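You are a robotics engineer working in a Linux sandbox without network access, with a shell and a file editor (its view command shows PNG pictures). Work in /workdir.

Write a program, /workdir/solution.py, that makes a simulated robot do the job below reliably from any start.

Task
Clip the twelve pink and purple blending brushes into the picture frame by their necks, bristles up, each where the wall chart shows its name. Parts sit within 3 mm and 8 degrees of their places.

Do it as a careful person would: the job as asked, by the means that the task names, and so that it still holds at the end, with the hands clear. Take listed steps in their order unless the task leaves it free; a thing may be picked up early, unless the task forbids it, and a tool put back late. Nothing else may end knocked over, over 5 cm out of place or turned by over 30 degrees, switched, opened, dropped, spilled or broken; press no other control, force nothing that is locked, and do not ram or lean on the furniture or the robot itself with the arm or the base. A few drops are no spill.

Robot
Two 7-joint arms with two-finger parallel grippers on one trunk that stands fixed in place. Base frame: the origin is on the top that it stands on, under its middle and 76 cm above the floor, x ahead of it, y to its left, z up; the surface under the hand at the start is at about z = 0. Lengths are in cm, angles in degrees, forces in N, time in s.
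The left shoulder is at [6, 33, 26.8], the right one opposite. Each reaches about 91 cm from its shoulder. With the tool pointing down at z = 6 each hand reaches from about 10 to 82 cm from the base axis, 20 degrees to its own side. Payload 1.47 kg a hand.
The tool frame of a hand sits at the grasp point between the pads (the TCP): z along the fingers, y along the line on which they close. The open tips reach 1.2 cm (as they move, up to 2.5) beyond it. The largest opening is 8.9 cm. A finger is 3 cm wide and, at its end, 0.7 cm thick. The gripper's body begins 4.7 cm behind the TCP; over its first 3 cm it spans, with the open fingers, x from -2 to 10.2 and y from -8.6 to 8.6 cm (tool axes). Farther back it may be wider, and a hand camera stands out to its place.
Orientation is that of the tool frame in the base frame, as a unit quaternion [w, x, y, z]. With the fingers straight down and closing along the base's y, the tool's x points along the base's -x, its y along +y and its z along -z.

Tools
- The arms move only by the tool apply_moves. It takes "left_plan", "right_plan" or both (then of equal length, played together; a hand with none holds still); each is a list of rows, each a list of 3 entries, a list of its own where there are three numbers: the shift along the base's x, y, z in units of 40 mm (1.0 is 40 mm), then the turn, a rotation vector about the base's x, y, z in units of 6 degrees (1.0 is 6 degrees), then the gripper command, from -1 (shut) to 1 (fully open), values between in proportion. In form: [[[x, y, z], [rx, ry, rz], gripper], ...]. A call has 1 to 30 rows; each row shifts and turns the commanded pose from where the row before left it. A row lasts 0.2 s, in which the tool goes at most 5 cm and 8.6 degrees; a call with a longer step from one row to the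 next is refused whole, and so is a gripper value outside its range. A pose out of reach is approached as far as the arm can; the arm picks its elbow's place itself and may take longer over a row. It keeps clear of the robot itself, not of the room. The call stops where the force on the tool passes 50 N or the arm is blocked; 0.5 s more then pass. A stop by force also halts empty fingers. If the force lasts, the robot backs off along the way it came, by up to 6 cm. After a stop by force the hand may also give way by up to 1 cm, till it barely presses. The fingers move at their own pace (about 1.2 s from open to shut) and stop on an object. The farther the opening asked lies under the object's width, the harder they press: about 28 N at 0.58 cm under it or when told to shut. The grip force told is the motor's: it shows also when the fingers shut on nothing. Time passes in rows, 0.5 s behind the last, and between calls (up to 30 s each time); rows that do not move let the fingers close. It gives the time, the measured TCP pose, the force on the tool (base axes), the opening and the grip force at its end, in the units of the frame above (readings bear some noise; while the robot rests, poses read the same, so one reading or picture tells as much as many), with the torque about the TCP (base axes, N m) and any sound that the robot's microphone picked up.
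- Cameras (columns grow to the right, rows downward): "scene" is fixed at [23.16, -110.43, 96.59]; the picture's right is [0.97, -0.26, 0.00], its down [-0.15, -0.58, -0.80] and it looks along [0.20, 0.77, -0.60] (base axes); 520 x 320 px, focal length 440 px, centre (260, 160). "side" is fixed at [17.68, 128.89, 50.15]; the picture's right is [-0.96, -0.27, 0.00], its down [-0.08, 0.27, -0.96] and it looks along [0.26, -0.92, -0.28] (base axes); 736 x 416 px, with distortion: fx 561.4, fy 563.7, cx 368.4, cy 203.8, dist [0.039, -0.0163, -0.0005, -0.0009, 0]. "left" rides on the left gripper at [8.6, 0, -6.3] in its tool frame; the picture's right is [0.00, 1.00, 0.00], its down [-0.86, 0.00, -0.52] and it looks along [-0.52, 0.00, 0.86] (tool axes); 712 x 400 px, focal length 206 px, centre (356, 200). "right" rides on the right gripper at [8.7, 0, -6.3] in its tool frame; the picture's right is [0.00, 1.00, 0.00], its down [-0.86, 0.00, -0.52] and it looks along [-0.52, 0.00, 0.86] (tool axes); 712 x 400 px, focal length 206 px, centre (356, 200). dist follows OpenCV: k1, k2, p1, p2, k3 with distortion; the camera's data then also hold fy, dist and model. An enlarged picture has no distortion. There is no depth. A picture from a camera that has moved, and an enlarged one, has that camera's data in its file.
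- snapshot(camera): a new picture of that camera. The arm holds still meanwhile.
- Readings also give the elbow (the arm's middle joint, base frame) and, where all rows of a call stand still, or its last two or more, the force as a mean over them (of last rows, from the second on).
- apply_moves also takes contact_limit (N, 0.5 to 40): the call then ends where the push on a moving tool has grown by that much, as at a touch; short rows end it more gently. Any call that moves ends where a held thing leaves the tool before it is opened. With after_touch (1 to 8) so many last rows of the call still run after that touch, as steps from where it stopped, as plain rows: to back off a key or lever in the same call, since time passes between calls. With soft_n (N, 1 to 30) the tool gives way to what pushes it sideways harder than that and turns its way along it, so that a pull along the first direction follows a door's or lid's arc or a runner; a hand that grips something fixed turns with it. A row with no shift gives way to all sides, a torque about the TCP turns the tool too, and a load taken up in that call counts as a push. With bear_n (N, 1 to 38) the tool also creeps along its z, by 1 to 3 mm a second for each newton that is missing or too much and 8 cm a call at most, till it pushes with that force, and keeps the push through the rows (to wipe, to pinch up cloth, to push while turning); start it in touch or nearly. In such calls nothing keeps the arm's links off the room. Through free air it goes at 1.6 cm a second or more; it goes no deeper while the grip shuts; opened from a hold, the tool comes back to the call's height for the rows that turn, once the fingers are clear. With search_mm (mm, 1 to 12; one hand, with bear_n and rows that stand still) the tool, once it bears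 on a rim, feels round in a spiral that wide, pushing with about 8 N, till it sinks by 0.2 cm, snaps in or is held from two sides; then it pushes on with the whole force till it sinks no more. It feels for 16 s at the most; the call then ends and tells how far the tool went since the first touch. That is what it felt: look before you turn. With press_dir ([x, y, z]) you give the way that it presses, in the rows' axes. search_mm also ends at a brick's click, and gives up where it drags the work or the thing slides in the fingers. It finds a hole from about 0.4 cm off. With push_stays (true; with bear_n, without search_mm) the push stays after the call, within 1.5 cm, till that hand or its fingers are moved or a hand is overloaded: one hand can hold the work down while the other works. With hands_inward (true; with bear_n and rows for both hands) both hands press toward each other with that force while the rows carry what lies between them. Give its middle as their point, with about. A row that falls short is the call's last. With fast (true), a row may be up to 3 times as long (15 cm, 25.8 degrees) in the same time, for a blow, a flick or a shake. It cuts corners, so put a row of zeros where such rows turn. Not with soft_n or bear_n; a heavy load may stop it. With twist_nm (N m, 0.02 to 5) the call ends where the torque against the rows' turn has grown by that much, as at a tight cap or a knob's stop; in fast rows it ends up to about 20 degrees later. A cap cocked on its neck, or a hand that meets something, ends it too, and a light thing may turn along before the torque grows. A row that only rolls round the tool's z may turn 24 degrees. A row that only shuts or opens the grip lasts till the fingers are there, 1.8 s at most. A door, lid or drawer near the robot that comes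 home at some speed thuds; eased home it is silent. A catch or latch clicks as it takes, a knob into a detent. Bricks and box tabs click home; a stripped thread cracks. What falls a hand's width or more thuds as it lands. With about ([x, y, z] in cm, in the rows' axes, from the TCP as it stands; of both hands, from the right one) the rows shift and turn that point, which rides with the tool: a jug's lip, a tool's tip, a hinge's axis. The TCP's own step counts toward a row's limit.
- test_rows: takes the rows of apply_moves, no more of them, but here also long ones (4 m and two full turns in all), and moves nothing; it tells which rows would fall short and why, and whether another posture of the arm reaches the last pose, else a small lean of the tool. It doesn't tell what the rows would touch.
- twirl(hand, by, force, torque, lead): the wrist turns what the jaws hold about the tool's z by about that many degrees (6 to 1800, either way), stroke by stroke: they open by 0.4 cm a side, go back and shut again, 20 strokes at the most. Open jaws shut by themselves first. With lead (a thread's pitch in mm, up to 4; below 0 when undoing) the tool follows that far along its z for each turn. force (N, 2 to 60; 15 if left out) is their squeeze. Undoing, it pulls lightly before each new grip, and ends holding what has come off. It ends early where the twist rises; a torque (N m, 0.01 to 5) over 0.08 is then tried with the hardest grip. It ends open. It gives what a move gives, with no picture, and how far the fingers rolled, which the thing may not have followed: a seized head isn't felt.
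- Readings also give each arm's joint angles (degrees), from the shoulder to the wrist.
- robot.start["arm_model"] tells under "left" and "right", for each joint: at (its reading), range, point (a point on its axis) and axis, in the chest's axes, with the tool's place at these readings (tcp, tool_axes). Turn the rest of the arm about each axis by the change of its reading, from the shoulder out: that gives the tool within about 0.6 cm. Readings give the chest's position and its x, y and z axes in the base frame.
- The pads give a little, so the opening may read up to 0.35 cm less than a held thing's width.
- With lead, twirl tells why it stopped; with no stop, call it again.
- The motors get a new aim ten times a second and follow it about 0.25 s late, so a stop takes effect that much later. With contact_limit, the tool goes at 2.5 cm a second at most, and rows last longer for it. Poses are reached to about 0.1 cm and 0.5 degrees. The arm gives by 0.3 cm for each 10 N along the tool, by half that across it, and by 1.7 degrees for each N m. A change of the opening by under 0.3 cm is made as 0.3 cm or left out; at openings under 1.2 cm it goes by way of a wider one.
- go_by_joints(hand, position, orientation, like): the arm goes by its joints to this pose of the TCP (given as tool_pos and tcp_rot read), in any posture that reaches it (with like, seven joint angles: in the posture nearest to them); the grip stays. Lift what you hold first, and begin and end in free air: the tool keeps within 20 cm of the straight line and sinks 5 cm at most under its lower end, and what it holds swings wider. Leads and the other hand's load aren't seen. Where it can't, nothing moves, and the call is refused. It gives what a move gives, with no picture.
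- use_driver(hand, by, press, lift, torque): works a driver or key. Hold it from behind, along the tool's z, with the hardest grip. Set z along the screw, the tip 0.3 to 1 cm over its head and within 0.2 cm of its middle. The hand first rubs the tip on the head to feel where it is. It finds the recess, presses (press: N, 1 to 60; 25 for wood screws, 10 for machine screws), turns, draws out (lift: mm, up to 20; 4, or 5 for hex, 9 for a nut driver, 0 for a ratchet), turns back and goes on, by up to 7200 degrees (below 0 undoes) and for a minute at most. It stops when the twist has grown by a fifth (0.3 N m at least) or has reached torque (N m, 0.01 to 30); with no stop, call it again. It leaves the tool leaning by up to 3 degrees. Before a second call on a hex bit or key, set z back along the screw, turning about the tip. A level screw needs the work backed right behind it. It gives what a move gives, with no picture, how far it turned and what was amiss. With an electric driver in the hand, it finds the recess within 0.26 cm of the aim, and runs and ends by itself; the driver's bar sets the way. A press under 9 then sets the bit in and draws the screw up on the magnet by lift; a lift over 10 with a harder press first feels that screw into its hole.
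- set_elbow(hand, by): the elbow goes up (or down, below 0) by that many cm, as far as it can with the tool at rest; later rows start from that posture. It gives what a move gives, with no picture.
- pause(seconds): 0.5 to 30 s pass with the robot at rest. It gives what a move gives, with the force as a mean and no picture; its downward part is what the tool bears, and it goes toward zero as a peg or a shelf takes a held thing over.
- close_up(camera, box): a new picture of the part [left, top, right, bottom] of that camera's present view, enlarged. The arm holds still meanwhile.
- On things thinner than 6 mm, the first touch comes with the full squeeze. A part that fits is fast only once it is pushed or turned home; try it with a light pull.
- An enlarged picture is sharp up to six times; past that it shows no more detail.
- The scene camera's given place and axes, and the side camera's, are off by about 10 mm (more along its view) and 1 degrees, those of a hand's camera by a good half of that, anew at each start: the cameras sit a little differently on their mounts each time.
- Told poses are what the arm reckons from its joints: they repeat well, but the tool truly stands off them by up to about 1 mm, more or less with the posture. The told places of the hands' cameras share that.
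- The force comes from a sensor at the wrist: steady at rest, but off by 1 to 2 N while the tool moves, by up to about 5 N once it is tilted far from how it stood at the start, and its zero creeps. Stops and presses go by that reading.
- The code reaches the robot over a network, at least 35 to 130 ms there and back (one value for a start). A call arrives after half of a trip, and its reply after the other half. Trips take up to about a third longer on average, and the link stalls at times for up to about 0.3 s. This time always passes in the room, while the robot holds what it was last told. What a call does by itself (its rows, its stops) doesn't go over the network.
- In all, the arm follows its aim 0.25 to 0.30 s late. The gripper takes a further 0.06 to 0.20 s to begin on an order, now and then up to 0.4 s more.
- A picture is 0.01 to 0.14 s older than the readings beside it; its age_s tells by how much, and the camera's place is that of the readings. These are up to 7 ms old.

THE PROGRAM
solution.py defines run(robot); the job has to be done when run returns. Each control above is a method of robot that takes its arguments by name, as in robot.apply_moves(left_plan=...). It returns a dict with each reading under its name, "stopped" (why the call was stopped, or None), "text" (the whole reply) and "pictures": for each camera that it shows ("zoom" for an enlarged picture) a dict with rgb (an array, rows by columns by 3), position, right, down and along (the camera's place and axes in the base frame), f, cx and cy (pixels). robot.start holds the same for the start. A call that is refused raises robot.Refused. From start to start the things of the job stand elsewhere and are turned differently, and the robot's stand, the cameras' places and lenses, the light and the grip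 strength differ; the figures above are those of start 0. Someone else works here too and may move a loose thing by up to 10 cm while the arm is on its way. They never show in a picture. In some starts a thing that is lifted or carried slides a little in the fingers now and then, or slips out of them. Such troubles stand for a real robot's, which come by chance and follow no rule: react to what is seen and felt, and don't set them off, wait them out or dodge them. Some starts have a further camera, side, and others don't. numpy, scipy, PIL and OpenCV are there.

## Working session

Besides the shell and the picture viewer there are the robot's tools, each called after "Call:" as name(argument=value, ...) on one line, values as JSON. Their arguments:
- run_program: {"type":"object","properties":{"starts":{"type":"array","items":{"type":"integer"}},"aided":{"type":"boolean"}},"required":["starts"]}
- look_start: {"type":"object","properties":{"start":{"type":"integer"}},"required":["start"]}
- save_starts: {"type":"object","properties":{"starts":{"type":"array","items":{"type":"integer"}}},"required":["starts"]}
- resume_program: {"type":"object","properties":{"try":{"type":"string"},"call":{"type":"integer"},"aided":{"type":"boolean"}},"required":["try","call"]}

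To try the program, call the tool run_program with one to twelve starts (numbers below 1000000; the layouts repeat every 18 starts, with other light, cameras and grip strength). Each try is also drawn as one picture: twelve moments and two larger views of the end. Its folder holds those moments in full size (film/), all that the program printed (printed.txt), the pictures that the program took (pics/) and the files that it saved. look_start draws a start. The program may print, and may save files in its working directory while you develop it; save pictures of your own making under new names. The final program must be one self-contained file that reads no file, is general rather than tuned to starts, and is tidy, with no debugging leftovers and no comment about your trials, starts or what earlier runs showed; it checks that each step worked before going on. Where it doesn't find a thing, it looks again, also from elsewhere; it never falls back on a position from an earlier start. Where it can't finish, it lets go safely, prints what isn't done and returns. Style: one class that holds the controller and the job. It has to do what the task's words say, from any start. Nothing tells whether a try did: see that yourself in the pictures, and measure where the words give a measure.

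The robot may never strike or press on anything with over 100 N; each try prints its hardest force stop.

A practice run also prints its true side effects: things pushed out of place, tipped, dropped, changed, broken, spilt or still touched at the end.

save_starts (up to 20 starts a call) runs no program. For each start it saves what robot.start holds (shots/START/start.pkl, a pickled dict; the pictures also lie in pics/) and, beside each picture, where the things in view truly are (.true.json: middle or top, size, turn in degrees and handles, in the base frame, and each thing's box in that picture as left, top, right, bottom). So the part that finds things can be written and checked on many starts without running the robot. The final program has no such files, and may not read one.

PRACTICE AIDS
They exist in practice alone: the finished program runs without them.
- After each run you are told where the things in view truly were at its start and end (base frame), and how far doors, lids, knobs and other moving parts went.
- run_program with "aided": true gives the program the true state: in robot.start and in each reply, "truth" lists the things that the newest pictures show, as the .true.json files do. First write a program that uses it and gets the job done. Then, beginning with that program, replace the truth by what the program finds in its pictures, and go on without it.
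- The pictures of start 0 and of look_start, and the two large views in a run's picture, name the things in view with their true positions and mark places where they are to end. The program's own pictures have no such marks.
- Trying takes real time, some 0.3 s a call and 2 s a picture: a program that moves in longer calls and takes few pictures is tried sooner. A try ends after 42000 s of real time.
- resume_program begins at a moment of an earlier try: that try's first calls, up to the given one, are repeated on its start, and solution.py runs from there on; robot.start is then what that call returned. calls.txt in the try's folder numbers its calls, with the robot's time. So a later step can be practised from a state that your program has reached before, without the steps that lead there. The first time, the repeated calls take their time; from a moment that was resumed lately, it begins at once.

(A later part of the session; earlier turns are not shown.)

```bash
cd /workdir; cat src/5_job.py
```

```text
    # ---------------------------------------------------------------- getting to know the scene

    def read_chart(self):
        """Reads the twelve cells of the chart on the wall ahead."""
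        for hand, x, y, z in (('right', 48, 2, 30), ('left', 48, 12, 30), ('right', 50, -8, 32), ('left', 42, 4, 34)):
            self.make_room(hand, np.array([x, y]))
            if not self.travel(hand, np.array([x, y, z, 0, -68, 0.0])):
                continue
            area = self.printed_area(self.snapshot(hand))
            cells = None if area is None else self.chart_cells(self.close_up(hand, area))
            self.names = [self.name_in(cell) for cell in cells or []]
            if self.names and all(name is not None for name in self.names):
                return
        raise RuntimeError('the chart could not be read')

    def calibrate(self, hand):
        """Finds how a hand's camera sits on its mount, from views of its side of the table. Gives these views."""
        views, side = [], SIDE[hand]
        for shift in (0, -6, 6):
            self.make_room(hand, np.array([32, (28 + shift) * side]))
            for x, y, z, yaw, pitch in SURVEY:
                if self.travel(hand, np.array([x, (y + shift) * side, z, yaw * side, pitch, 0.0])):
                    views.append(self.snapshot(hand))
            mount = self.solve_mount(views)
            if mount is not None:
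                self.mount[hand] = mount
                return [self.correct(view, mount) for view in views]
        raise RuntimeError(f'the {hand} camera could not be calibrated')

    def nearer_hand(self, place):
        return min(SIDE, key=lambda hand: np.linalg.norm(place[:2] - self.shoulder(hand)))

    def find_frame(self, hand):
        """Looks for the frame from above. Gives the view."""
        places = [np.array([46.0, y]) for y in (4, -8, 16)]
        for place in places if self.frame is None else [self.frame] + places:
            view = self.look_at(hand, place, 38)
            frame = self.fit_frame(view, self.frame_in(view)) if view else None
            if frame is not None:
                self.frame = frame
                return view
        raise RuntimeError('the frame was not found')

    def find_clips(self):
        """Finds the two rows of six clips, each of which lies about where the necks of a row of brushes come."""
        hand = self.nearer_hand(self.frame)
        width = FRAME_INSIDE[1] / 2 - 1
        for x in NECK + np.array([1, -1]) * FRAME_INSIDE[0] / 4:
            for ahead, height in ((4, 18), (8, 20), (-3, 17), (2, 23)):
                view = self.look_at(hand, to_base(self.frame, [x + ahead, 0, 0]), height)
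                frame = self.fit_frame(view, self.frame) if view else None
                if frame is None:
                    continue
                self.frame = frame
                view = self.close_up(hand, to_base(self.frame, corners([x - 3, x + 3], [-width, width], [0])))
                row = self.clips_in(view, x)
                if len(row) == 6:
                    self.clips += row
                    break
            else:
                raise RuntimeError('the clips were not found')

    def read_label(self, view, pose):
        """How well the label of a brush at this pose matches each cell of the chart."""
        label = self.lettering(view, pose)
        return np.array([self.likeness(label, name) for name in self.names])

    def name_of(self, brush):
        """The cell of the chart whose name a brush's label gives; None if it gives none clearly."""
        if brush.reading is None:
            return None
        second, best = np.sort(brush.reading)[-2:]
        return int(brush.reading.argmax()) if best > min(self.legible, max(second + 0.13, 0.55)) else None

    def named(self, index):
        """The loose brush whose label gives the name in this cell of the chart."""
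        brushes = [brush for brush in self.brushes if self.name_of(brush) == index]
        return max(brushes, key=lambda brush: brush.reading[index], default=None)

    def seated_pose(self, index):
        return compose(compose(self.frame, self.clips[index]), np.array([-NECK, SEAT, BRUSH_AXIS, 0, 0, 0]))

    def note_brushes(self, view, place, radius):
        """Brings the list of loose brushes up to date with what a view shows about a place."""
        def shown(pose):
            axis = to_base(pose, grid(np.linspace(-7.5, 7.5, 7), [-1, 1], 0))
            return np.abs(pose[:2] - place[:2]).max() < radius and self.visible(view, axis).all()

        found = [brush for brush in self.brushes_in(view, place, radius) if shown(brush.pose) and not any(
            self.overlap(brush.pose, self.seated_pose(index)) for index in self.clipped)]
        for old, new in product(self.brushes, found):
            if same_place(old.pose, new.pose):
                new.reading, new.failed = old.reading, old.failed
        self.brushes = found + [old for old in self.brushes if not shown(old.pose) and not any(
            self.overlap(old.pose, new.pose) for new in found)]

    def look_around(self, place, height, radius=14):
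        """Looks for brushes that lie flat about a place, and reads the labels of those that are new."""
        hand = self.nearer_hand(place)
        view = self.look_at(hand, place, height)
        if view is None:
            return None
        self.note_brushes(view, place, radius)
        for brush in self.brushes:
            if brush.reading is None and np.abs(brush.pose[:2] - place[:2]).max() < radius:
                label = to_base(brush.pose, corners([-7.5, 0.5], [-1, 1], [0.4]))
                if self.visible(view, label).all():
                    brush.reading = self.read_label(self.close_up(hand, label), brush.pose)
        return view

    def prepare(self):
        self.read_chart()
        views = self.calibrate('right') + self.calibrate('left')
        views.append(self.find_frame('right'))
        self.find_clips()
        for side, x in product(SIDE.values(), (-9, -25)):
            views.append(self.look_around(self.frame[:2] + [x, 31 * side], 28))
        self.free = self.room_in(self.top_view([view for view in views if view]))
        readings = [brush.reading for brush in self.brushes if brush.reading is not None]
        self.legible = max(0.84 * np.median(np.max(readings, 0)), 0.6) if readings else 0.64
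        self.last_seen = [self.named(index) for index in range(len(self.clips))]

    # ---------------------------------------------------------------- looking for a brush

    def follow(self, index, place, height):
        """Looks about a place for a clip's brush, and moves on till it lies flat in the middle of the view."""
        for _ in range(4):
            self.look_around(place, height)
            brush = self.named(index)
            if brush is None or (height < 25 and np.linalg.norm(brush.pose[:2] - place[:2]) < 3):
                return brush
            place, height = brush.pose, 22
        return None

    def examine(self, place, points, height, radius):
        """The brushes about a place, however they lie, from close-ups of these points from three sides."""
        hand, views = self.nearer_hand(place), []
        for offset in np.array([[2, 8, 0], [-6, 0, 0], [2, -8, 0]]) @ turn([self.bearing(hand, place), 0, 0]).T:
            if self.go_above(hand, place[:2] + offset[:2], height):
                views.append(self.close_up(hand, points))
        return self.tumbled_in(views, place, radius) if len(views) > 1 else []

    def lies_flat(self, pose):
        return abs(pose[2] - self.floor_at(pose[:3]) - BRUSH_AXIS) < 0.3 and abs(pose[4]) < 2 and abs(pose[5]) < 15

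    def search(self, index, place):
        """Looks about a place for a clip's brush that may have tumbled, going by its colour if its label is hidden."""
        def unlike(brush):
            change = brush.colour - self.last_seen[index].colour
            return np.linalg.norm(change - 0.6 * change.mean())

        def likely(brushes):
            others = [self.seated_pose(other) for other in self.clipped] + [
                brush.pose for brush in self.brushes if self.name_of(brush) not in (index, None)]
            brushes = [b for b in brushes if unlike(b) < 0.7 and not any(same_place(b.pose, pose) for pose in others)]
            return sorted(brushes, key=lambda brush: unlike(brush) - 2 * brush.quality)

        area = corners(place[0] + np.array([-15, 15]), place[1] + np.array([-15, 15]), [1])
        for rough in likely(self.examine(place, area, 24, 14))[:3]:
            for brush in likely(self.examine(rough.pose, around(rough.pose, 9.5, 4), 19, 3))[:1]:
                if self.lies_flat(brush.pose) or self.at_clip(index, brush.pose):
                    brush = self.follow(index, brush.pose, 22)
                if brush and brush.quality > 0.4:
                    same = [old for old in self.brushes if same_place(old.pose, brush.pose)]
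                    brush.failed = [grasp for old in same for grasp in old.failed]
                    self.brushes = without(self.brushes, *same) + [brush]
                    return brush
        return None

    def find(self, index, doubtful):
        """The brush that belongs in a clip, freshly seen, or None. If `doubtful`, it may no longer lie flat."""
        last = self.last_seen[index] = self.named(index) or self.last_seen[index]
        start = (last.pose if last else self.frame)[:2]
        brush = None if doubtful else self.follow(index, start, 22) or self.follow(index, start, 30)
        for other in self.brushes:
            if not brush and self.name_of(other) is None:
                other.reading = None
        places = corners([24, 38, 52], [-44, -22, 0, 22, 44], [0])[:, :2]
        for place in [start, *sorted(places, key=lambda place: np.linalg.norm(place - start))]:
            if not brush and last and np.linalg.norm(place - start) < 24:
                brush = self.search(index, place)
            brush = brush or self.follow(index, place, 30)
        self.last_seen[index] = brush or last
        return brush
```

```bash
cd /workdir; cat src/6_handling.py
```

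```text
    # ---------------------------------------------------------------- taking and laying down

    def obstacles(self, brush):
        """Points of the other brushes, the frame and the clips near a brush."""
        span = np.arange(-10, 10, 0.15)
        x, y, _ = to_local(self.frame, brush.pose[:3])
        frame = grid(x + span, y + span, 0.0).reshape(-1, 3)
        frame[:, 2] = rim_height(frame)
        for clip in self.clips:
            frame[(np.abs(frame[:, :2] - clip[:2] + [0, 0.1]) < [0.4, 1.0]).all(1), 2] = 1.0
        frame = frame[(np.abs(frame[:, :2]) < np.array(FRAME_INSIDE) / 2 + RIM_WIDTH).all(1)]
        others = [other.pose for other in without(self.brushes, brush)] + [self.seated_pose(k) for k in self.clipped]
        return np.vstack([to_base(self.frame, frame)] + [
            to_base(pose, SURFACE) for pose in others if np.linalg.norm(pose[:2] - brush.pose[:2]) < 18])

    def fingers_at(self, brush, grasp, obstacles):
        """For a grasp: the tool's pose, the opening, and the least room that this leaves beside a finger."""
        along, yaw, pitch = grasp
        middle = np.r_[to_base(brush.pose, [along, 0, 0]), brush.pose[3:5], 0]
        corner = turn([yaw, pitch, 0]) @ [1.5 * np.sign(pitch), 0, -FINGER_TIP]
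        tool = compose(middle, np.r_[[0, 0, TIP_HEIGHT - BRUSH_AXIS] - corner, yaw, pitch, 0])

        def beside(points):
            x, y, z = to_local(tool, points).T
            near = (np.abs(x) < 1.65) & (z > -FINGER_TIP)
            return y[near], np.where(z[near] + FINGER_TIP > 1.3, 1.4, FINGER_THICKNESS)

        own, _ = beside(to_base(brush.pose, SURFACE))
        y, thickness = beside(obstacles)
        gaps = np.array([np.min((-y - thickness)[y <= 0], initial=9) + own.min(),
                         np.min((y - thickness)[y > 0], initial=9) - own.max()])
        low, high = np.array([own.min(), own.max()]) + np.clip(gaps / 2, 0.08, 0.45) * [-1, 1]
        return compose(tool, np.array([0, (low + high) / 2, 0, 0, 0, 0])), high - low, gaps.min() / 2

    def choose_grasp(self, hand, brush, grasps):
        """The handiest grasp that is in reach and has not failed on a brush as it lies."""
        obstacles, options = self.obstacles(brush), []
        for grasp in grasps:
            tool, _, room = self.fingers_at(brush, grasp, obstacles)
            along, yaw, pitch = grasp
            cost = 0.1 * abs(along - GRIP) if grasp in CLIPPING_GRASPS else (
                1 + 0.05 * abs(along) + 0.02 * abs(pitch) + 0.1 * (yaw == 0))
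            cost += 2 * max(0.3 - room, 0) + 10 * (room < 0.1) + 20 * brush.failed.count(grasp)
            options.append((cost, grasp, tool))
        for _, grasp, tool in sorted(options, key=lambda option: option[0]):
            if self.reaches(hand, *self.route(hand, backed(tool, *VIEWING), CRUISE), tool):
                return grasp
        raise RuntimeError('the brush is out of reach')

    def take(self, hand, brush, grasps):
        """Takes hold of a brush as it lies, after a close look at it."""
        grasp = self.choose_grasp(hand, brush, grasps)
        brush.failed.append(grasp)
        tool, self.grip[hand], _ = self.fingers_at(brush, grasp, self.obstacles(brush))
        require(self.travel(hand, backed(tool, *VIEWING)), 'the hand did not get above the brush')
        view = self.close_up(hand, around(brush.pose, width=4))
        pose, quality = self.fit_level(view, brush.pose)
        require(quality > 0.25, 'the brush is no longer where it was')
        brush.pose = pose
        for other in self.brushes:
            if other is not brush and np.linalg.norm(other.pose[:2] - pose[:2]) < 6:
                refined, quality = self.fit([view], other.pose, 0.15 * LEVEL)
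                other.pose = refined if quality > 0.35 else other.pose
        tool, opening, _ = self.fingers_at(brush, grasp, self.obstacles(brush))
        if abs(opening - self.grip[hand]) > 0.3:
            self.set_grip(hand, opening)
        self.move(hand, backed(tool, 4.5), backed(tool, 1.6))
        if not self.move(hand, backed(tool, -0.35 * brush.tumbled), stride=0.2, contact_limit=3):
            self.move(hand, backed(self.pose(hand), 0.1))
        if self.pose(hand)[2] > tool[2] + 0.35 or not 0.3 < self.set_grip(hand, 0) < 2.8:
            self.set_grip(hand, opening)
            self.move(hand, backed(tool, 4.5))
            raise RuntimeError('the fingers did not get the brush')
        self.brushes = without(self.brushes, brush)
        brush.origin = np.r_[brush.pose[:2], brush.pose[2] - BRUSH_AXIS, brush.pose[3], 0, 0]
        self.note_hold(hand, brush, grasp)

    def note_hold(self, hand, brush, grasp):
        """Notes how a brush sits in the fingers, which have drawn it into line with them."""
        brush.hand, brush.grasp, brush.held = hand, grasp, compose(invert(self.pose(hand)), brush.pose)
        brush.held[[1, 3]] = 0, grasp[1]
        self.carried = brush

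    def let_go(self, hand):
        """Opens just wide enough to free the carried brush, and backs off."""
        brush, self.carried = self.carried, None
        brush.reading, brush.failed = None, []
        self.brushes.append(brush)
        self.set_grip(hand, max(self.now[hand + '_opening'] + 0.7, 1.8))
        self.move(hand, backed(self.pose(hand), 3.5), backed(self.pose(hand), *VIEWING), stride=2.0)

    def free_spots(self, hand, side):
        """Poses for a brush on the bare table within this hand's easy reach, the nearest first.

        With a side other than 0, only those on that side of the frame's middle.
        """
        spots = corners(np.arange(12, 66, 2), np.arange(-56, 57, 2), np.arange(-90, 91, 30))
        along = np.linspace(-6.5, 6.5, 7) * np.exp(1j * np.radians(spots[:, 2:]))
        axes = np.stack([spots[:, :1] + along.real, spots[:, 1:2] + along.imag, 0 * along.real], -1)
        in_frame = to_local(self.frame, axes)[..., :2]
        room = np.minimum(self.pick(self.free, (axes - TABLE[0, 0])[..., 1::-1] / CELL),
                          (np.abs(in_frame) - np.array(FRAME_INSIDE) / 2).max(-1) - RIM_WIDTH)
        for other in self.brushes:
            x, y, _ = np.moveaxis(to_local(unrolled(other.pose), axes), -1, 0)
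            room = np.minimum(room, np.hypot(np.maximum(np.abs(x) - 6.5, 0), y) - 1.2)
        grasps = spots[:, :1] + 1j * spots[:, 1:2] + np.exp(1j * np.radians(spots[:, 2:])) * [GRIP, self.carried.grasp[0]]
        reach = np.abs(grasps - complex(*self.shoulder(hand)))
        cost = (np.linalg.norm(spots[:, :2] - self.carried.pose[:2], axis=1) + 0.05 * np.abs(spots[:, 2])
                + 15 * np.maximum(3.2 - room.min(1), 0))
        good = (room.min(1) > 2.2) & ((reach > 21) & (reach < 60)).all(1) & (side * (in_frame[:, 3, 1] - 3 * side) >= 0)
        chosen = []
        for x, y, yaw in spots[good][cost[good].argsort()]:
            if all(np.hypot(x - other[0], y - other[1]) > 4 for other in chosen):
                chosen.append(np.array([x, y, 0, yaw, 0, 0]))
        return chosen[:8]

    def tool_over(self, spot):
        """The tool's pose that sets the carried brush down on a spot, as flat and upright as the hand can lean."""
        held = self.carried.held
        tool = compose(spot + [0, 0, 0, 0, 0, held[5] - np.clip(held[5], -30, 30)], invert(held))
        tool[4:] = np.clip(tool[4:], [-25, -30], [55, 30])
        tips = corners([-1.5, 1.5], [-1.7, 1.7], [-FINGER_TIP])
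        return raised(tool, spot[2] + tool[2] - to_base(tool, np.r_[to_base(held, SURFACE), tips])[:, 2].min())

    def lay_down(self, hand, side=0):
        """Lays the carried brush on a free spot of the table, or failing that back where it lay."""
        require(self.rise(hand, CARRY), 'the brush could not be lifted')
        for direct, spot in [*product((True, False), self.free_spots(hand, side)), (False, self.carried.origin)]:
            tool = self.tool_over(spot)
            above = raised(tool, tool[2] + 3)
            if direct and not self.reaches(hand, *self.route(hand, above, CARRY), tool):
                continue
            self.make_room(hand, spot)
            if self.travel(hand, above, CARRY):
                self.move(hand, raised(tool, tool[2] - 0.3), stride=0.3, contact_limit=4)
                if self.pose(hand)[2] < tool[2] + 1.2:
                    return self.let_go(hand)
        raise RuntimeError('there is no room to lay the brush down')

    def turn_over(self, giver):
        """Turns the carried brush over by passing it to the other hand, with the two hands facing each other."""
        taker, brush = OTHER[giver], self.carried
        along, yaw, _ = brush.grasp
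        grasp = (along + 4.7 if along <= -3 else min(GRIP, along - 4.5), yaw, 0)
        upright = {hand: np.array([MEETING[0], 16 * SIDE[hand], MEETING[1], 180, 0, 0]) for hand in SIDE}
        level = {hand: upright[hand] + [0, -6 * SIDE[hand], 0, 0, 0, 90 * SIDE[hand]] for hand in SIDE}
        require(self.rise(giver, CARRY), 'the brush could not be lifted')
        self.release_frame(taker)
        self.grip[taker] = 4.5
        for hand in (taker, giver):
            self.make_room(hand, upright[hand] + [0, 14 * SIDE[hand], 0, 0, 0, 0])
            require(self.travel(hand, upright[hand]), 'the hands did not get to each other')
        try:
            require(self.move(giver, level[giver], backed(level[giver], -8)), 'the brush could not be held out')
            tool = backed(np.r_[to_base(brush.pose, [grasp[0], 0, 0]), level[taker][3:]], FINGER_TIP - 0.8)
            require(self.move(taker, backed(tool, 8), backed(tool, 3)) and self.move(taker, tool, contact_limit=4)
                    and self.set_grip(taker, 0) > 0.3, 'the other hand did not get the brush')
            self.note_hold(taker, brush, grasp)
        finally:
            holder = brush.hand
            self.set_grip(OTHER[holder], 4.5)
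            for hand in (OTHER[holder], holder):
                self.move(hand, backed(self.pose(hand), 6), upright[hand])

    # ---------------------------------------------------------------- holding the frame

    def hold_frame(self, hand, index):
        """Presses the rim down on this hand's side, in line with a clip, so that clipping won't shove the frame."""
        if self.holder == (hand, index // 6) and self.now[hand + '_force'][2] > 0.6 * HOLD_DOWN:
            return
        self.find_frame(hand)
        side = SIDE[hand]
        spot = compose(self.frame, np.array([self.clips[index][0], side * (FRAME_INSIDE[1] / 2 + 2.2),
                                             RIM - BACKING + FINGER_TIP, -90 * side, min(-12 * side, 0), 0]))
        self.grip[hand] = 0.0
        require(self.travel(hand, raised(spot, spot[2] + 1.5)), 'the hand did not get above the rim')
        self.holder = (hand, index // 6)
        self.move(hand, raised(spot, spot[2] - 1.2), stride=0.2, contact_limit=3)
        require(abs(self.pose(hand)[2] - spot[2]) < 0.9, 'the rim was not felt')
        self.call('apply_moves', **{hand + '_plan': [self.row(hand)] * 4}, bear_n=HOLD_DOWN, push_stays=True,
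                  press_dir=[0, 0, -1])
        require(self.now[hand + '_force'][2] > 0.6 * HOLD_DOWN, 'the frame is not held')

    def release_frame(self, hand):
        if self.holder and self.holder[0] == hand:
            self.holder = None
            self.rise(hand, CRUISE)

    # ---------------------------------------------------------------- clipping

    def neck_error(self, index, pose):
        """How far a brush at this pose is from sitting in a clip: along, across, in height and in yaw."""
        clip = compose(self.frame, self.clips[index])
        neck = to_local(clip, to_base(pose, [NECK, 0, 0])) - [0, SEAT, BRUSH_AXIS]
        return np.r_[neck, wrap(pose[3] - clip[3])]

    def is_seated(self, index, pose, slack):
        along, across, _, yaw = self.neck_error(index, pose)
        return np.hypot(along, across) < slack and abs(yaw) < 15 * slack

    def at_clip(self, index, pose):
        """Whether a brush at this pose has its neck under a clip's tongue, so that it must not be lifted."""
        along, across, height, yaw = self.neck_error(index, pose)
        return -1.2 < along < 3.5 and -1.35 < across < 0.6 and height < 0.4 and abs(yaw) < 25 and abs(pose[5]) < 30

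    def tool_for_neck(self, index, across):
        """The tool's pose that has the carried brush's neck lowest at this place across a clip.

        Near the rim the brush is tilted, so that it and the fingertips just clear the slope.
        """
        brush, clip = self.carried, self.clips[index]
        outside = self.now[brush.hand + '_opening'] / 2 + FINGER_THICKNESS + 0.05
        tips = to_local(brush.held, corners([-1.5, 1.5], [-outside, -1, 1, outside], [-FINGER_TIP - 0.05]))
        points = np.r_[SURFACE[SURFACE[:, 2] < 0.3][::3], tips] - [NECK, 0, 0]
        neck, tilts = to_base(clip, [0, across, 0]), corners([0, -2, -4], np.arange(0, 5), np.arange(0, -21, -2))
        angles = tilts + [0.7 * clip[3], 0, 0]
        placed = points @ turn(angles).transpose(0, 2, 1) + neck
        heights = (rim_height(placed) - placed[..., 2]).max(1) + 0.04
        best = (heights + np.abs(tilts) @ [0.02, 0.02, 0.004]).argmin()
        pose = compose(np.r_[neck[:2], heights[best], angles[best]], np.array([-NECK, 0, 0, 0, 0, 0]))
        return compose(compose(self.frame, pose), invert(brush.held))

    def sight(self, hand, index, brush):
        """Measures a brush and its clip in one picture, and shifts the frame with the clip. Gives how well it fits."""
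        view = self.close_up(hand, around(brush.pose, width=4))
        expected = compose(self.frame, self.clips[index])
        clip, share = self.clip_near(view, expected, 1.2)
        if share < 0.24:
            self.release_frame(OTHER[hand])
            raise RuntimeError('the clip is not where it was')
        self.frame[:2] += clip[:2] - expected[:2]
        pose, quality = self.fit([view], brush.pose, LEVEL)
        if quality < 0.4:
            other, better = self.fit_level(view, brush.pose, 4.5)
            pose, quality = (other, better) if better > quality + 0.05 else (pose, quality)
        require(quality > 0.2, 'the brush does not sit as it should')
        along = to_local(pose, brush.pose[:3])[0]
        if brush is self.carried:
            # The fingers hide much of the handle, so a small shift along it is more likely an error of the fit.
            pose = compose(pose, np.array([along * (abs(along) < 0.5), 0, 0, 0, 0, 0]))
            brush.held = compose(invert(self.pose(hand)), pose)
        brush.pose = pose
        require(abs(along) < 0.9, 'the brush has shifted along its length')
        return quality

    def feel_neck(self, hand, index):
        """Touches the top of the tongue with the neck, which tells how far the brush has tipped in the fingers."""
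        brush, tool = self.carried, self.tool_for_neck(index, 0.25)
        height = tool[2] + ON_TONGUE
        self.move(hand, raised(tool, height + 1.8))
        self.move(hand, raised(tool, height - 0.5), stride=0.15, contact_limit=2.5)
        tip = np.degrees((self.pose(hand)[2] - height) / (NECK - brush.grasp[0]))
        require(-4 < tip < 11, 'the brush has tipped too far in the fingers')
        brush.held = compose(brush.held, about(np.array([brush.grasp[0], 0, 0]), [0, tip, 0]))

    def bring_to_clip(self, hand, index):
        """Carries the brush to its clip and sets it down before the mouth."""
        require(self.rise(hand, CARRY), 'the brush could not be lifted')
        hover = self.tool_for_neck(index, MOUTH) + [0, -0.7, 3, 0, 0, 0]
        require(self.travel(hand, hover, CARRY), 'the hand did not get above the clip')
        self.sight(hand, index, self.carried)
        self.feel_neck(hand, index)
        here, mouth = self.pose(hand), self.tool_for_neck(index, MOUTH)
        clear = max(here[2], mouth[2]) + 0.8
        self.move(hand, raised(here, clear), raised(mouth, clear), stride=1.0)
        self.move(hand, mouth, stride=0.2, contact_limit=2.5)
        require(self.pose(hand)[2] < mouth[2] + 0.25, 'something is in the way before the clip')

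    def seat(self, hand, index):
        """Slides the neck of the carried brush under the tongue until it is seen to sit in its place, and lets go."""
        brush = self.carried
        try:
            self.sight(hand, index, brush)
            for _ in range(5):
                across = SEAT + self.neck_error(index, brush.pose)[1]
                stops = [stop for stop in (MOUTH, -1.2, -0.8, -0.4) if stop > across - 0.2] + [SEAT + 0.03]
                path = [self.tool_for_neck(index, stop) for stop in stops]
                moved = self.move(hand, *path, stride=0.15, contact_limit=12)
                self.sight(hand, index, brush)
                if not moved or self.is_seated(index, brush.pose, 0.14):
                    break
        finally:
            if self.carried:
                self.let_go(hand)

    def inspect(self, hand, index, slack):
        """Looks at a brush that has been let go in a clip. It counts as clipped only if it sits in its place."""
        brush = self.last_seen[index]
        brush.pose = np.r_[brush.pose[:2], BACKING + BRUSH_AXIS, brush.pose[3], 0, 0]
        self.clipped.discard(index)
        self.brushes = without(self.brushes, brush) + [brush]
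        seen = self.sight(hand, index, brush) > 0.3
        require(seen and self.is_seated(index, brush.pose, slack), 'the brush does not sit in its place')
        self.brushes = without(self.brushes, brush)
        self.clipped.add(index)

    # ---------------------------------------------------------------- the job

    def hand_at(self, place):
        """The hand on whose side of the frame's middle a place is."""
        return 'left' if to_local(self.frame, place[:3])[1] > 0 else 'right'

    def advance(self, index, brush):
        """Clips a brush in if it lies handy for that, or else lays it so that it does."""
        y = self.clips[index][1]
        side = np.sign(y) * (abs(y) > 6.5)       # an outer clip leaves only one hand room to hold the frame
        hand, at_clip = self.hand_at(brush.pose), self.at_clip(index, brush.pose)
        direct = SIDE[hand] != -side and not brush.tumbled
        if direct:
            self.hold_frame(OTHER[hand], index)
        else:
            self.make_room(hand, brush.pose)
        self.take(hand, brush, CLIPPING_GRASPS * (not brush.tumbled) + OTHER_GRASPS * (not at_clip))
        if direct and brush.grasp in CLIPPING_GRASPS:
            require(at_clip or self.now[hand + '_opening'] > 1.6, 'the brush does not lie flat in the fingers')
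            if not at_clip:
                self.bring_to_clip(hand, index)
            self.seat(hand, index)
            self.inspect(hand, index, 0.26)
        else:
            if abs(brush.held[5]) > 115 and brush.grasp[2] == 0:
                self.turn_over(hand)
            self.lay_down(brush.hand, side)

    def fill(self, index):
        """Works at one clip until its brush sits in it, or too many attempts have gone by."""
        doubtful = False
        for _ in range(14):
            try:
                if self.carried:
                    self.lay_down(self.carried.hand)
                brush = self.find(index, doubtful)
                if brush is None:
                    print(f'Clip {index + 1}: its brush was not found.')
                    return
                self.advance(index, brush)
                doubtful = abs(brush.pose[5]) > 20
            except (RuntimeError, self.robot.Refused) as trouble:
                print(f'Clip {index + 1}: {trouble}.')
                doubtful = True
            if index in self.clipped:
                return

    def check_all(self):
        """Looks over all the clipped brushes once more, three at a time."""
        self.find_frame('right')
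        for first in range(0, len(self.clips), 3):
            place = self.seated_pose(first + 1)
            hand = self.hand_at(place)
            require(self.go_above(hand, place, 19), 'the frame could not be looked over')
            for index in sorted(self.clipped & set(range(first, first + 3))):
                self.last_seen[index].pose = self.seated_pose(index)
                self.attempt(f'Clip {index + 1}', self.inspect, hand, index, 0.32)

    def fill_all(self):
        """Fills each row from left to right, so that the room before each mouth is free, with few changes of hands."""
        rows, hand = [[k for k in range(first, first + 6) if k not in self.clipped] for first in (0, 6)], 'left'

        def hand_for(row):
            brush = self.named(row[0])
            return self.hand_at(brush.pose) if brush else None

        while any(rows):
            row = max(filter(None, rows), key=lambda row: hand_for(row) == hand)
            hand = hand_for(row)
            self.fill(row.pop(0))

    def do_job(self):
        self.prepare()
        for _ in range(3):
            self.fill_all()
            self.check_all()
            if len(self.clipped) == len(self.clips):
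                return

    def set_down_here(self):
        """Lowers the carried brush until it touches something, and lets go of it."""
        hand = self.carried.hand
        self.move(hand, raised(self.pose(hand), FINGER_TIP), stride=0.3, contact_limit=4)
        self.let_go(hand)

    def attempt(self, topic, step, *arguments):
        """Takes a step, and tells what went wrong if it fails."""
        try:
            step(*arguments)
        except (RuntimeError, self.robot.Refused) as trouble:
            print(f'{topic}: {trouble}.')

    def run(self):
        self.attempt('Stopped early', self.do_job)
        if self.carried:
            self.attempt('Letting go', self.set_down_here)
        for hand in SIDE:
            self.attempt(f'The {hand} hand is not clear', self.park, hand)
        missing = [index + 1 for index in range(12) if index not in self.clipped]
        print(f'Not done: clips {missing}.' if missing else 'All twelve brushes are clipped in.')
```

```bash
cd /workdir; cat src/3_vision.py
```

```text
    # ---------------------------------------------------------------- pictures

    def view_of(self, hand, picture):
        """A picture with its camera's data and the state of its hand."""
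        view = SimpleNamespace(
            rgb=np.ascontiguousarray(picture['rgb']), f=picture['f'], centre=np.array([picture['cx'], picture['cy']]),
            position=np.array(picture['position']), axes=np.c_[picture['right'], picture['down'], picture['along']],
            tool=self.pose(hand), opening=self.now[hand + '_opening'], edges=None)
        return self.correct(view, self.mount[hand])

    @staticmethod
    def correct(view, mount):
        """Allows for how the camera sits on its mount."""
        view.position = view.position + view.axes @ mount[:3]
        view.axes = view.axes @ Rotation.from_rotvec(mount[3:], degrees=True).as_matrix()
        return view

    def snapshot(self, hand):
        return self.view_of(hand, self.call('snapshot', camera=hand)['pictures'][hand])

    def close_up(self, hand, points):
        """An enlarged picture that takes in these points."""
        tool = self.pose(hand)
        camera = SimpleNamespace(position=to_base(tool, DOWN @ CAMERA_PLACE), axes=turn(tool[3:]) @ DOWN @ CAMERA_AXES,
                                 f=206, centre=PICTURE / 2)
        pixels = self.project(self.correct(camera, self.mount[hand]), points)
        low = np.clip(pixels.min(0) - 3, 0, PICTURE - 40)
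        high = np.clip(pixels.max(0) + 3, low + 40, PICTURE)
        box = [int(value) for value in np.r_[low, high]]
        return self.view_of(hand, self.call('close_up', camera=hand, box=box)['pictures']['zoom'])

    @staticmethod
    def project(view, points):
        local = (points - view.position) @ view.axes
        return view.centre + view.f * local[..., :2] / np.maximum(local[..., 2:], 0.01)

    @staticmethod
    def pick(image, pixels):
        pixels = pixels.astype(np.float32)
        return cv2.remap(image, pixels[..., 0], pixels[..., 1], cv2.INTER_LINEAR, borderMode=cv2.BORDER_REPLICATE)

    def sample(self, view, points):
        """The colours that a view shows at a two-dimensional array of points."""
        return self.pick(view.rgb.astype(np.float32), self.project(view, points))

    def visible(self, view, points, margin=0.0):
        """Which points lie within the picture and not behind the gripper."""
        pixels = self.project(view, points)
        inside = ((pixels > 2) & (pixels < np.array(view.rgb.shape[1::-1]) - 3)).all(-1)
        eye = to_local(view.tool, view.position)
        ray = to_local(view.tool, points) - eye
        ahead = np.maximum(ray[..., 0], 1e-3)
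        near = (-1.5 - eye[0]) / ahead
        height, across = eye[2] + near * ray[..., 2], np.abs(eye[1] + near * ray[..., 1])
        tip = np.interp(view.opening, [2.5, 5, WIDE_OPEN], [FINGER_TIP, 2.25, 1.2]) + margin
        far = np.minimum(np.minimum((1.5 - eye[0]) / ahead, (eye[2] + tip) / np.maximum(-ray[..., 2], 1e-3)), 1)
        between = np.abs(eye[1] + far * ray[..., 1]) < view.opening / 2 - margin
        beside = across > view.opening / 2 + 1.3 + 1.2 * (height + tip) + margin
        return inside & ((near > 1) | (height < -tip) | ((between | beside) & (height < 3.2)))

    @staticmethod
    def tints(image, blur):
        """Logarithms of the colours, with hue weighed above brightness so that shadows count for little."""
        logs = np.log(cv2.GaussianBlur(image.astype(np.float32), (0, 0), blur) + 12)
        grey = logs.mean(-1, keepdims=True)
        return 0.58 * grey + 1.6 * (logs - grey)

    def edge_field(self, image, blur, faint):
        """Thin edges as complex numbers of up to unit size, whose angle is twice that of their normal."""
        tints = self.tints(image, blur)
        field = (((cv2.Sobel(tints, -1, 1, 0) + 1j * cv2.Sobel(tints, -1, 0, 1)) / 8) ** 2).sum(-1)
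        size, angle = np.abs(field).astype(np.float32), np.angle(field) / 2
        pixels = np.dstack(np.indices(size.shape)[::-1])
        step = np.dstack([np.cos(angle), np.sin(angle)])
        crest = (size >= self.pick(size, pixels + step)) & (size >= self.pick(size, pixels - step))
        field = crest * field / (size + faint ** 2)
        return np.dstack([field.real, field.imag]).astype(np.float32)

    # ---------------------------------------------------------------- camera mounts

    def features(self, view):
        """Keypoints of the table in a view: their places, their rays in the camera's axes, their descriptors."""
        height, scale = view.position[2] - 1, 9
        span = np.arange(-1.5 * height, 1.5 * height, 1 / scale)
        points = grid(view.position[0] + span, view.position[1] + span, 1.0)
        mask = self.visible(view, points, 0.5) & (np.linalg.norm(points - view.position, axis=-1) < 1.9 * height)
        grey = self.sample(view, points).mean(-1).astype(np.uint8)
        sift = cv2.SIFT_create(1200, contrastThreshold=0.02, enable_precise_upscale=True)
        keys, descriptors = sift.detectAndCompute(grey, mask.astype(np.uint8))
        if len(keys) < 2:
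            return None
        places = points[0, 0] + np.array([[key.pt[1], key.pt[0], 0] for key in keys]) / scale
        return places, unit((places - view.position) @ view.axes), descriptors

    def solve_mount(self, views):
        """The shift and turn of the camera that make the rays of matching keypoints meet; None if too few do."""
        features = [self.features(view) for view in views]
        pairs = []
        for i, j in product(range(len(views)), repeat=2):
            if j < i and features[i] and features[j] and np.linalg.norm(views[i].position - views[j].position) > 3:
                (places, rays, a), (others, other_rays, b) = features[i], features[j]
                unlike = (a ** 2).sum(1)[:, None] + (b ** 2).sum(1) - 2 * a @ b.T
                unlike[np.linalg.norm(places[:, None] - others, axis=-1) > 5] = 1e6
                best, (first, second) = unlike.argmin(1), np.sort(unlike, 1)[:, :2].T
                mutual = unlike.argmin(0)[best] == np.arange(len(best))
                pairs += [(i, j, rays[k], other_rays[best[k]])
                          for k in np.flatnonzero(mutual & (first < 0.56 * second) & (first < 260 ** 2))]
        if len(pairs) < 100:
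            return None
        i, j, rays, other_rays = map(np.array, zip(*pairs))
        axes, positions = np.array([view.axes for view in views]), np.array([view.position for view in views])

        def misses(mount):
            turned = axes @ Rotation.from_rotvec(mount[3:], degrees=True).as_matrix()
            places = positions + axes @ mount[:3]
            a, b = np.einsum('nij,nj->ni', turned[i], rays), np.einsum('nij,nj->ni', turned[j], other_rays)
            base = places[j] - places[i]
            spread = np.sqrt((np.cross(a, base) ** 2 + np.cross(b, base) ** 2).sum(1))
            return np.r_[206 * (np.cross(a, b) * base).sum(1) / spread, 0.5 * mount]

        mount = np.zeros(6)
        for pixels in (3, 1, 0.4):
            mount = least_squares(misses, mount, loss='cauchy', f_scale=pixels).x
        return mount if (np.abs(misses(mount)) < 1).sum() > max(100, len(pairs) / 2) else None

    # ---------------------------------------------------------------- finding brushes

    def outline(self, view, pose):
        """Points and normals, in the brush's axes, of the outline that a brush at this pose shows."""
        eye = to_local(pose, view.position)
        facing = ((SURFACE - eye) * NORMALS).sum(1)
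        a, b = EDGES[facing[EDGES[:, 0]] * facing[EDGES[:, 1]] < 0].T
        share = (facing[a] / (facing[a] - facing[b]))[:, None]
        points = SURFACE[a] + share * (SURFACE[b] - SURFACE[a])
        normals = NORMALS[a] + share * (NORMALS[b] - NORMALS[a])
        line = points[:, None] + unit(eye - points)[:, None] * np.arange(-2.4, 2.5, 0.4)[:, None]
        inside = (np.hypot((line[..., 0] - HEAD_MIDDLE) / 1.62, line[..., 1] / 1.04) < 1) & (
            np.abs(line[..., 2] - 0.72) < 0.75)
        keep = np.flatnonzero(~inside.any(1) & self.visible(view, to_base(pose, points), 0.04))
        keep = keep[np.unique(np.round(points[keep] / 0.16), axis=0, return_index=True)[1]]
        return points[keep], normals[keep]

    def edge_support(self, view, poses, points, normals, coarse):
        """For each of these poses, how well each outline point lies on an edge that runs its way."""
        if view.edges is None:
            scale = view.f / np.linalg.norm(poses[0, :3] - view.position)
            field = self.edge_field(view.rgb, max(0.9, 0.04 * scale), 0.3 / max(scale, 10))
            view.edges = [cv2.GaussianBlur(field, (0, 0), blur) * blur * 2.5
                          for blur in (max(0.9, 0.05 * scale), max(1.1, 0.11 * scale))]
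        turns = turn(poses[:, 3:]).transpose(0, 2, 1)
        found = self.pick(view.edges[coarse], self.project(view, points @ turns + poses[:, None, :3]))
        x, y = np.moveaxis(unit((normals @ turns @ view.axes)[..., :2]), -1, 0)
        return np.clip(found[..., 0] * (x * x - y * y) + found[..., 1] * 2 * x * y, -0.3, 1)

    def scan(self, views, pose, poses, ends=0.0, head=1.0):
        """Of these poses, which are much like `pose`, the one that the views support best, and that support.

        ends is the added weight of edges across the brush, and head the weight of its head.
        """
        score = np.zeros(len(poses))
        for view in views:
            points, normals = self.outline(view, pose)
            if len(points) > 80:
                weights = (1 + ends * np.abs(normals[:, 0])) * np.where(points[:, 0] > 3.5, head, 1)
                score += self.edge_support(view, poses, points, normals, True) @ weights / weights.sum()
        return poses[score.argmax()], score.max()

    def fit(self, views, pose, freedom):
        """Draws a brush's outline onto the edges in the views. Gives the pose and the share of it on edges.

        freedom tells how far the pose may plausibly move: along, across, up, and in yaw, pitch and roll.
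        """
        views = [view for view in views if len(self.outline(view, pose)[0]) > 80]
        tints = [self.tints(view.rgb, max(0.8, 0.025 * view.f / np.linalg.norm(pose[:3] - view.position)))
                 for view in views]
        if not views:
            return pose, 0.0
        moved, steps = np.zeros(6), np.linspace(-1, 1, 21)
        tuft = 0.4 if freedom[5] else 0.01       # tufts differ in size, so they count only for the roll
        for reach in (0.3, 0.22, 0.16, 0.12, 0.12):
            rows, offsets, weights = [], [], []
            for view, image in zip(views, tints):
                points, normals = self.outline(view, pose)
                if len(points) < 20:
                    return pose, 0.0
                line = to_base(pose, points[:, None] + normals[:, None] * (reach * steps)[:, None])
                shades = self.pick(image, self.project(view, line))
                slope = np.gradient(shades, axis=1) * 10 / reach
                strength = np.linalg.norm(slope, axis=-1)
                crest = (strength > np.roll(strength, 1, 1)) & (strength >= np.roll(strength, -1, 1))
                inner = shades[:, np.maximum(np.arange(len(steps)) - round(0.7 / reach), 0)]
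                on_label = (np.ptp(inner, axis=-1) < 0.5) & (inner.mean(-1) < shades.mean(-1).max(1)[:, None] - 0.25)
                unlikely = (on_label | (slope @ [0.5, -1, 0.5] > 0.2 * strength)) & (points[:, :1] < 3.7)
                merit = crest * strength / (strength + 1) * np.exp(-1.5 * steps ** 2) * (np.abs(steps) < 1)
                merit *= np.where(unlikely, 0.1, 1)
                points, normals = np.array([points, normals]) @ turn([0, 0, pose[5]]).T
                rows.append(np.c_[normals, np.radians(np.cross(points, normals)[:, ::-1])])
                offsets.append(reach * steps[merit.argmax(1)])
                weights.append(np.minimum(merit.max(1), 0.4) * np.where(points[:, 0] > 3.65, tuft, 1))
            rows, offsets, weights = np.vstack(rows), np.concatenate(offsets), np.concatenate(weights)
            change, stiffness = np.zeros(6), (0.1 / np.maximum(freedom, 1e-4)) ** 2
            for _ in range(4):
                weighted = rows.T * weights / (1 + ((offsets - rows @ change) / (0.35 * reach)) ** 2)
                change = np.linalg.solve(weighted @ rows + np.diag(stiffness), weighted @ offsets - stiffness * moved)
            pose, moved = np.r_[to_base(unrolled(pose), change[:3]), pose[3:] + change[3:]], moved + change
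        return pose, np.mean([self.quality(view, pose) for view in views])

    def quality(self, view, pose):
        """How well a brush at this pose lies on a view's edges, where its worst parts count most."""
        points, normals = self.outline(view, pose)
        if len(points) < 20:
            return 0.0
        support = self.edge_support(view, pose[None], points, normals, False)[0]
        left = np.cross(to_local(pose, view.position) - points, normals)[:, 0] > 0
        part = np.digitize(points[:, 0], [-6.7, -1, 3.65]) * 2 + (left & (points[:, 0] > -6.7))
        shares = np.array([support[part == k].mean() for k in range(8) if (part == k).sum() > 3])
        return float(np.exp(np.log(np.maximum(shares, 0.03)).mean()) * min(len(shares) / 6, 1))

    def fit_level(self, view, pose, reach=0.9):
        """Refines the place and yaw of a brush that may lie up to `reach` farther along."""
        poses = varied(pose, np.arange(-reach, reach + 0.1, 0.15), np.arange(-0.36, 0.4, 0.12), [0], range(-3, 4), [0])
        return self.fit([view], self.scan([view], pose, poses, ends=1.5)[0], LEVEL)

    def colour(self, view, pose):
        """The colour of a brush's neck, as logarithms against what lies around it."""
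        pose = unrolled(pose)
        neck = self.sample(view, to_base(pose, grid(np.linspace(-0.5, 2, 12), [-0.12, 0, 0.12], 0.0)))
        near = self.sample(view, to_base(pose, grid(np.arange(-12, 12.5), np.arange(-8, 8.5), 0.0))).reshape(-1, 3)
        low, high = np.percentile(near.sum(1), [55, 90])
        white = np.median(near[(near.sum(1) >= low) & (near.sum(1) <= high)], 0)
        return np.log(np.median(neck, (0, 1)) / white + 0.05)

    def handles_in(self, view, middle, radius, widths):
        """Level poses at which a view shows the outline of a coloured handle near `middle`, the clearest first.

        widths gives the handle's half width at each of its sections.
        """
        scale = 5
        span = np.arange(-radius - 8, radius + 8, 0.5 / scale)
        points = grid(middle[0] + span, middle[1] + span, 1.0)
        field = self.edge_field(self.sample(view, points), 1.0, 0.03) * self.visible(view, points, 0.2)[..., None]
        field = cv2.GaussianBlur(field, (0, 0), 1.1)[::2, ::2] * 2.76
        along = np.r_[np.arange(-7.4, -6.9, 0.1), np.arange(-6.8, 3.5, 0.2)]
        width = np.interp(along, HANDLE[:, 0], widths)
        slope = np.gradient(width, along)
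        edge, normals = np.r_[width + 1j * along, -width + 1j * along], np.r_[1 - 1j * slope, -1 - 1j * slope]
        weights = np.where(edge.imag > -0.5, 1.5, 1.0)
        best, heading = np.zeros(field.shape[:2], np.float32), np.zeros(field.shape[:2])
        for yaw in range(0, 360, 3):
            spin = np.exp(-1j * np.radians(yaw))
            cells = np.round(edge * spin * scale) + 8 * scale * (1 + 1j)
            kernel = np.zeros((16 * scale + 1,) * 2, np.complex64)
            np.add.at(kernel, (cells.imag.astype(int), cells.real.astype(int)),
                      (normals * spin / np.abs(normals)) ** 2 * weights / weights.sum())
            score = sum(cv2.filter2D(field[..., k], -1, part, borderType=cv2.BORDER_CONSTANT)
                        for k, part in enumerate((kernel.real, kernel.imag)))
            heading[score > best] = yaw
            best = np.maximum(best, score)
        peaks = np.argwhere((best == cv2.dilate(best, np.ones((5, 5), np.uint8))) & (best > 0.3))
        poses = []
        for i, j in sorted(peaks, key=lambda peak: -best[tuple(peak)])[:120]:
            place = points[2 * i, 2 * j]
            pose = np.r_[self.on_ray(view, place, self.floor_at(place) + BRUSH_AXIS), heading[i, j], 0, 0]
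            if np.abs(pose[:2] - middle[:2]).max() < radius and self.is_coloured(self.colour(view, pose)):
                poses.append(pose)
        return poses

    @staticmethod
    def on_ray(view, point, height):
        """The point at this height that a view shows in the same place as `point`."""
        return view.position + (point - view.position) * (view.position[2] - height) / (view.position - point)[2]

    def distinct(self, brushes):
        """Of brushes that can't both be there, keeps the one that is seen better."""
        brushes = sorted(brushes, key=lambda brush: -brush.quality)
        return [b for k, b in enumerate(brushes) if not any(self.overlap(b.pose, a.pose) for a in brushes[:k])]

    def brushes_in(self, view, middle, radius):
        """The pink and purple brushes that a view shows lying flat within a square about `middle`."""
        found = []
        for pose in self.handles_in(view, middle, radius, HANDLE[:, 1]):
            if not any(brush.quality > 0.5 and self.overlap(pose, brush.pose) for brush in found):
                pose, quality = self.fit_level(view, pose)
                colour = self.colour(view, pose)
                if quality > 0.3 and self.is_coloured(colour):
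                    found.append(loose_brush(pose, quality, colour))
        return self.distinct(found)

    def find_height(self, views, view, pose):
        """Of the heights and slopes at which a handle looks like this in one view, the best in all, and its support."""
        ends, poses = to_base(pose, [[-5, 0, 0], [2, 0, 0]]), []
        for heights in product(np.arange(0.5, 4.6, 0.25), repeat=2):
            tail, neck = (self.on_ray(view, end, height) for end, height in zip(ends, heights))
            x, y, z = way = unit(neck - tail)
            poses.append(np.r_[(tail + neck) / 2 + 1.5 * way, np.degrees([np.arctan2(y, x), -np.arcsin(z)]), 45])
        return self.scan(views, np.r_[pose[:5], 45], np.array(poses), head=0.01)

    def tumbled_in(self, views, middle, radius):
        """The pink and purple brushes that views from several sides show near `middle`, however they lie."""
        rough = [self.find_height(views, view, pose) for view in views
                 for pose in self.handles_in(view, middle, radius, HANDLE[:, 1:3].mean(1))[:30]]
        found = []
        for pose, _ in sorted(rough, key=lambda option: -option[1])[:40]:
            if any(brush.quality > 0.45 and self.overlap(pose, brush.pose) for brush in found):
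                continue
            rolled = [np.r_[pose[:5], roll] for roll in range(-150, 181, 30)]
            steps = np.array([-1, 0, 1])
            rolled = sorted((self.scan(views, start, varied(start, np.arange(-1.2, 1.3, 0.2), 0.15 * steps, 0.25 * steps,
                                                            2 * steps, 3 * steps)) for start in rolled),
                            key=lambda option: -option[1])
            pose, quality = max((self.fit(views, start, FREE) for start, _ in rolled[:4]), key=lambda fit: fit[1])
            colour = np.median([self.colour(view, pose) for view in views], 0)
            if quality > 0.33 and self.is_coloured(colour):
                found.append(loose_brush(np.r_[pose[:3], wrap(pose[3:])], quality, colour, True))
        return self.distinct(found)

    @staticmethod
    def is_coloured(colour):
        """Tells a brush's neck from the black frame, the labels and shadows."""
        return colour.max() > -0.25 or np.ptp(colour) > 0.4

    @staticmethod
    def overlap(pose, other):
        """Whether two poses would put brushes largely in the same room."""
        x, y, z = to_local(unrolled(other), to_base(pose, corners(np.linspace(-7, 7, 15), [0], [0]))).T
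        return (np.hypot(y, z) < np.where(np.abs(x) < 7.45, half_width(x) + 0.45, 0)).mean() > 0.35
```

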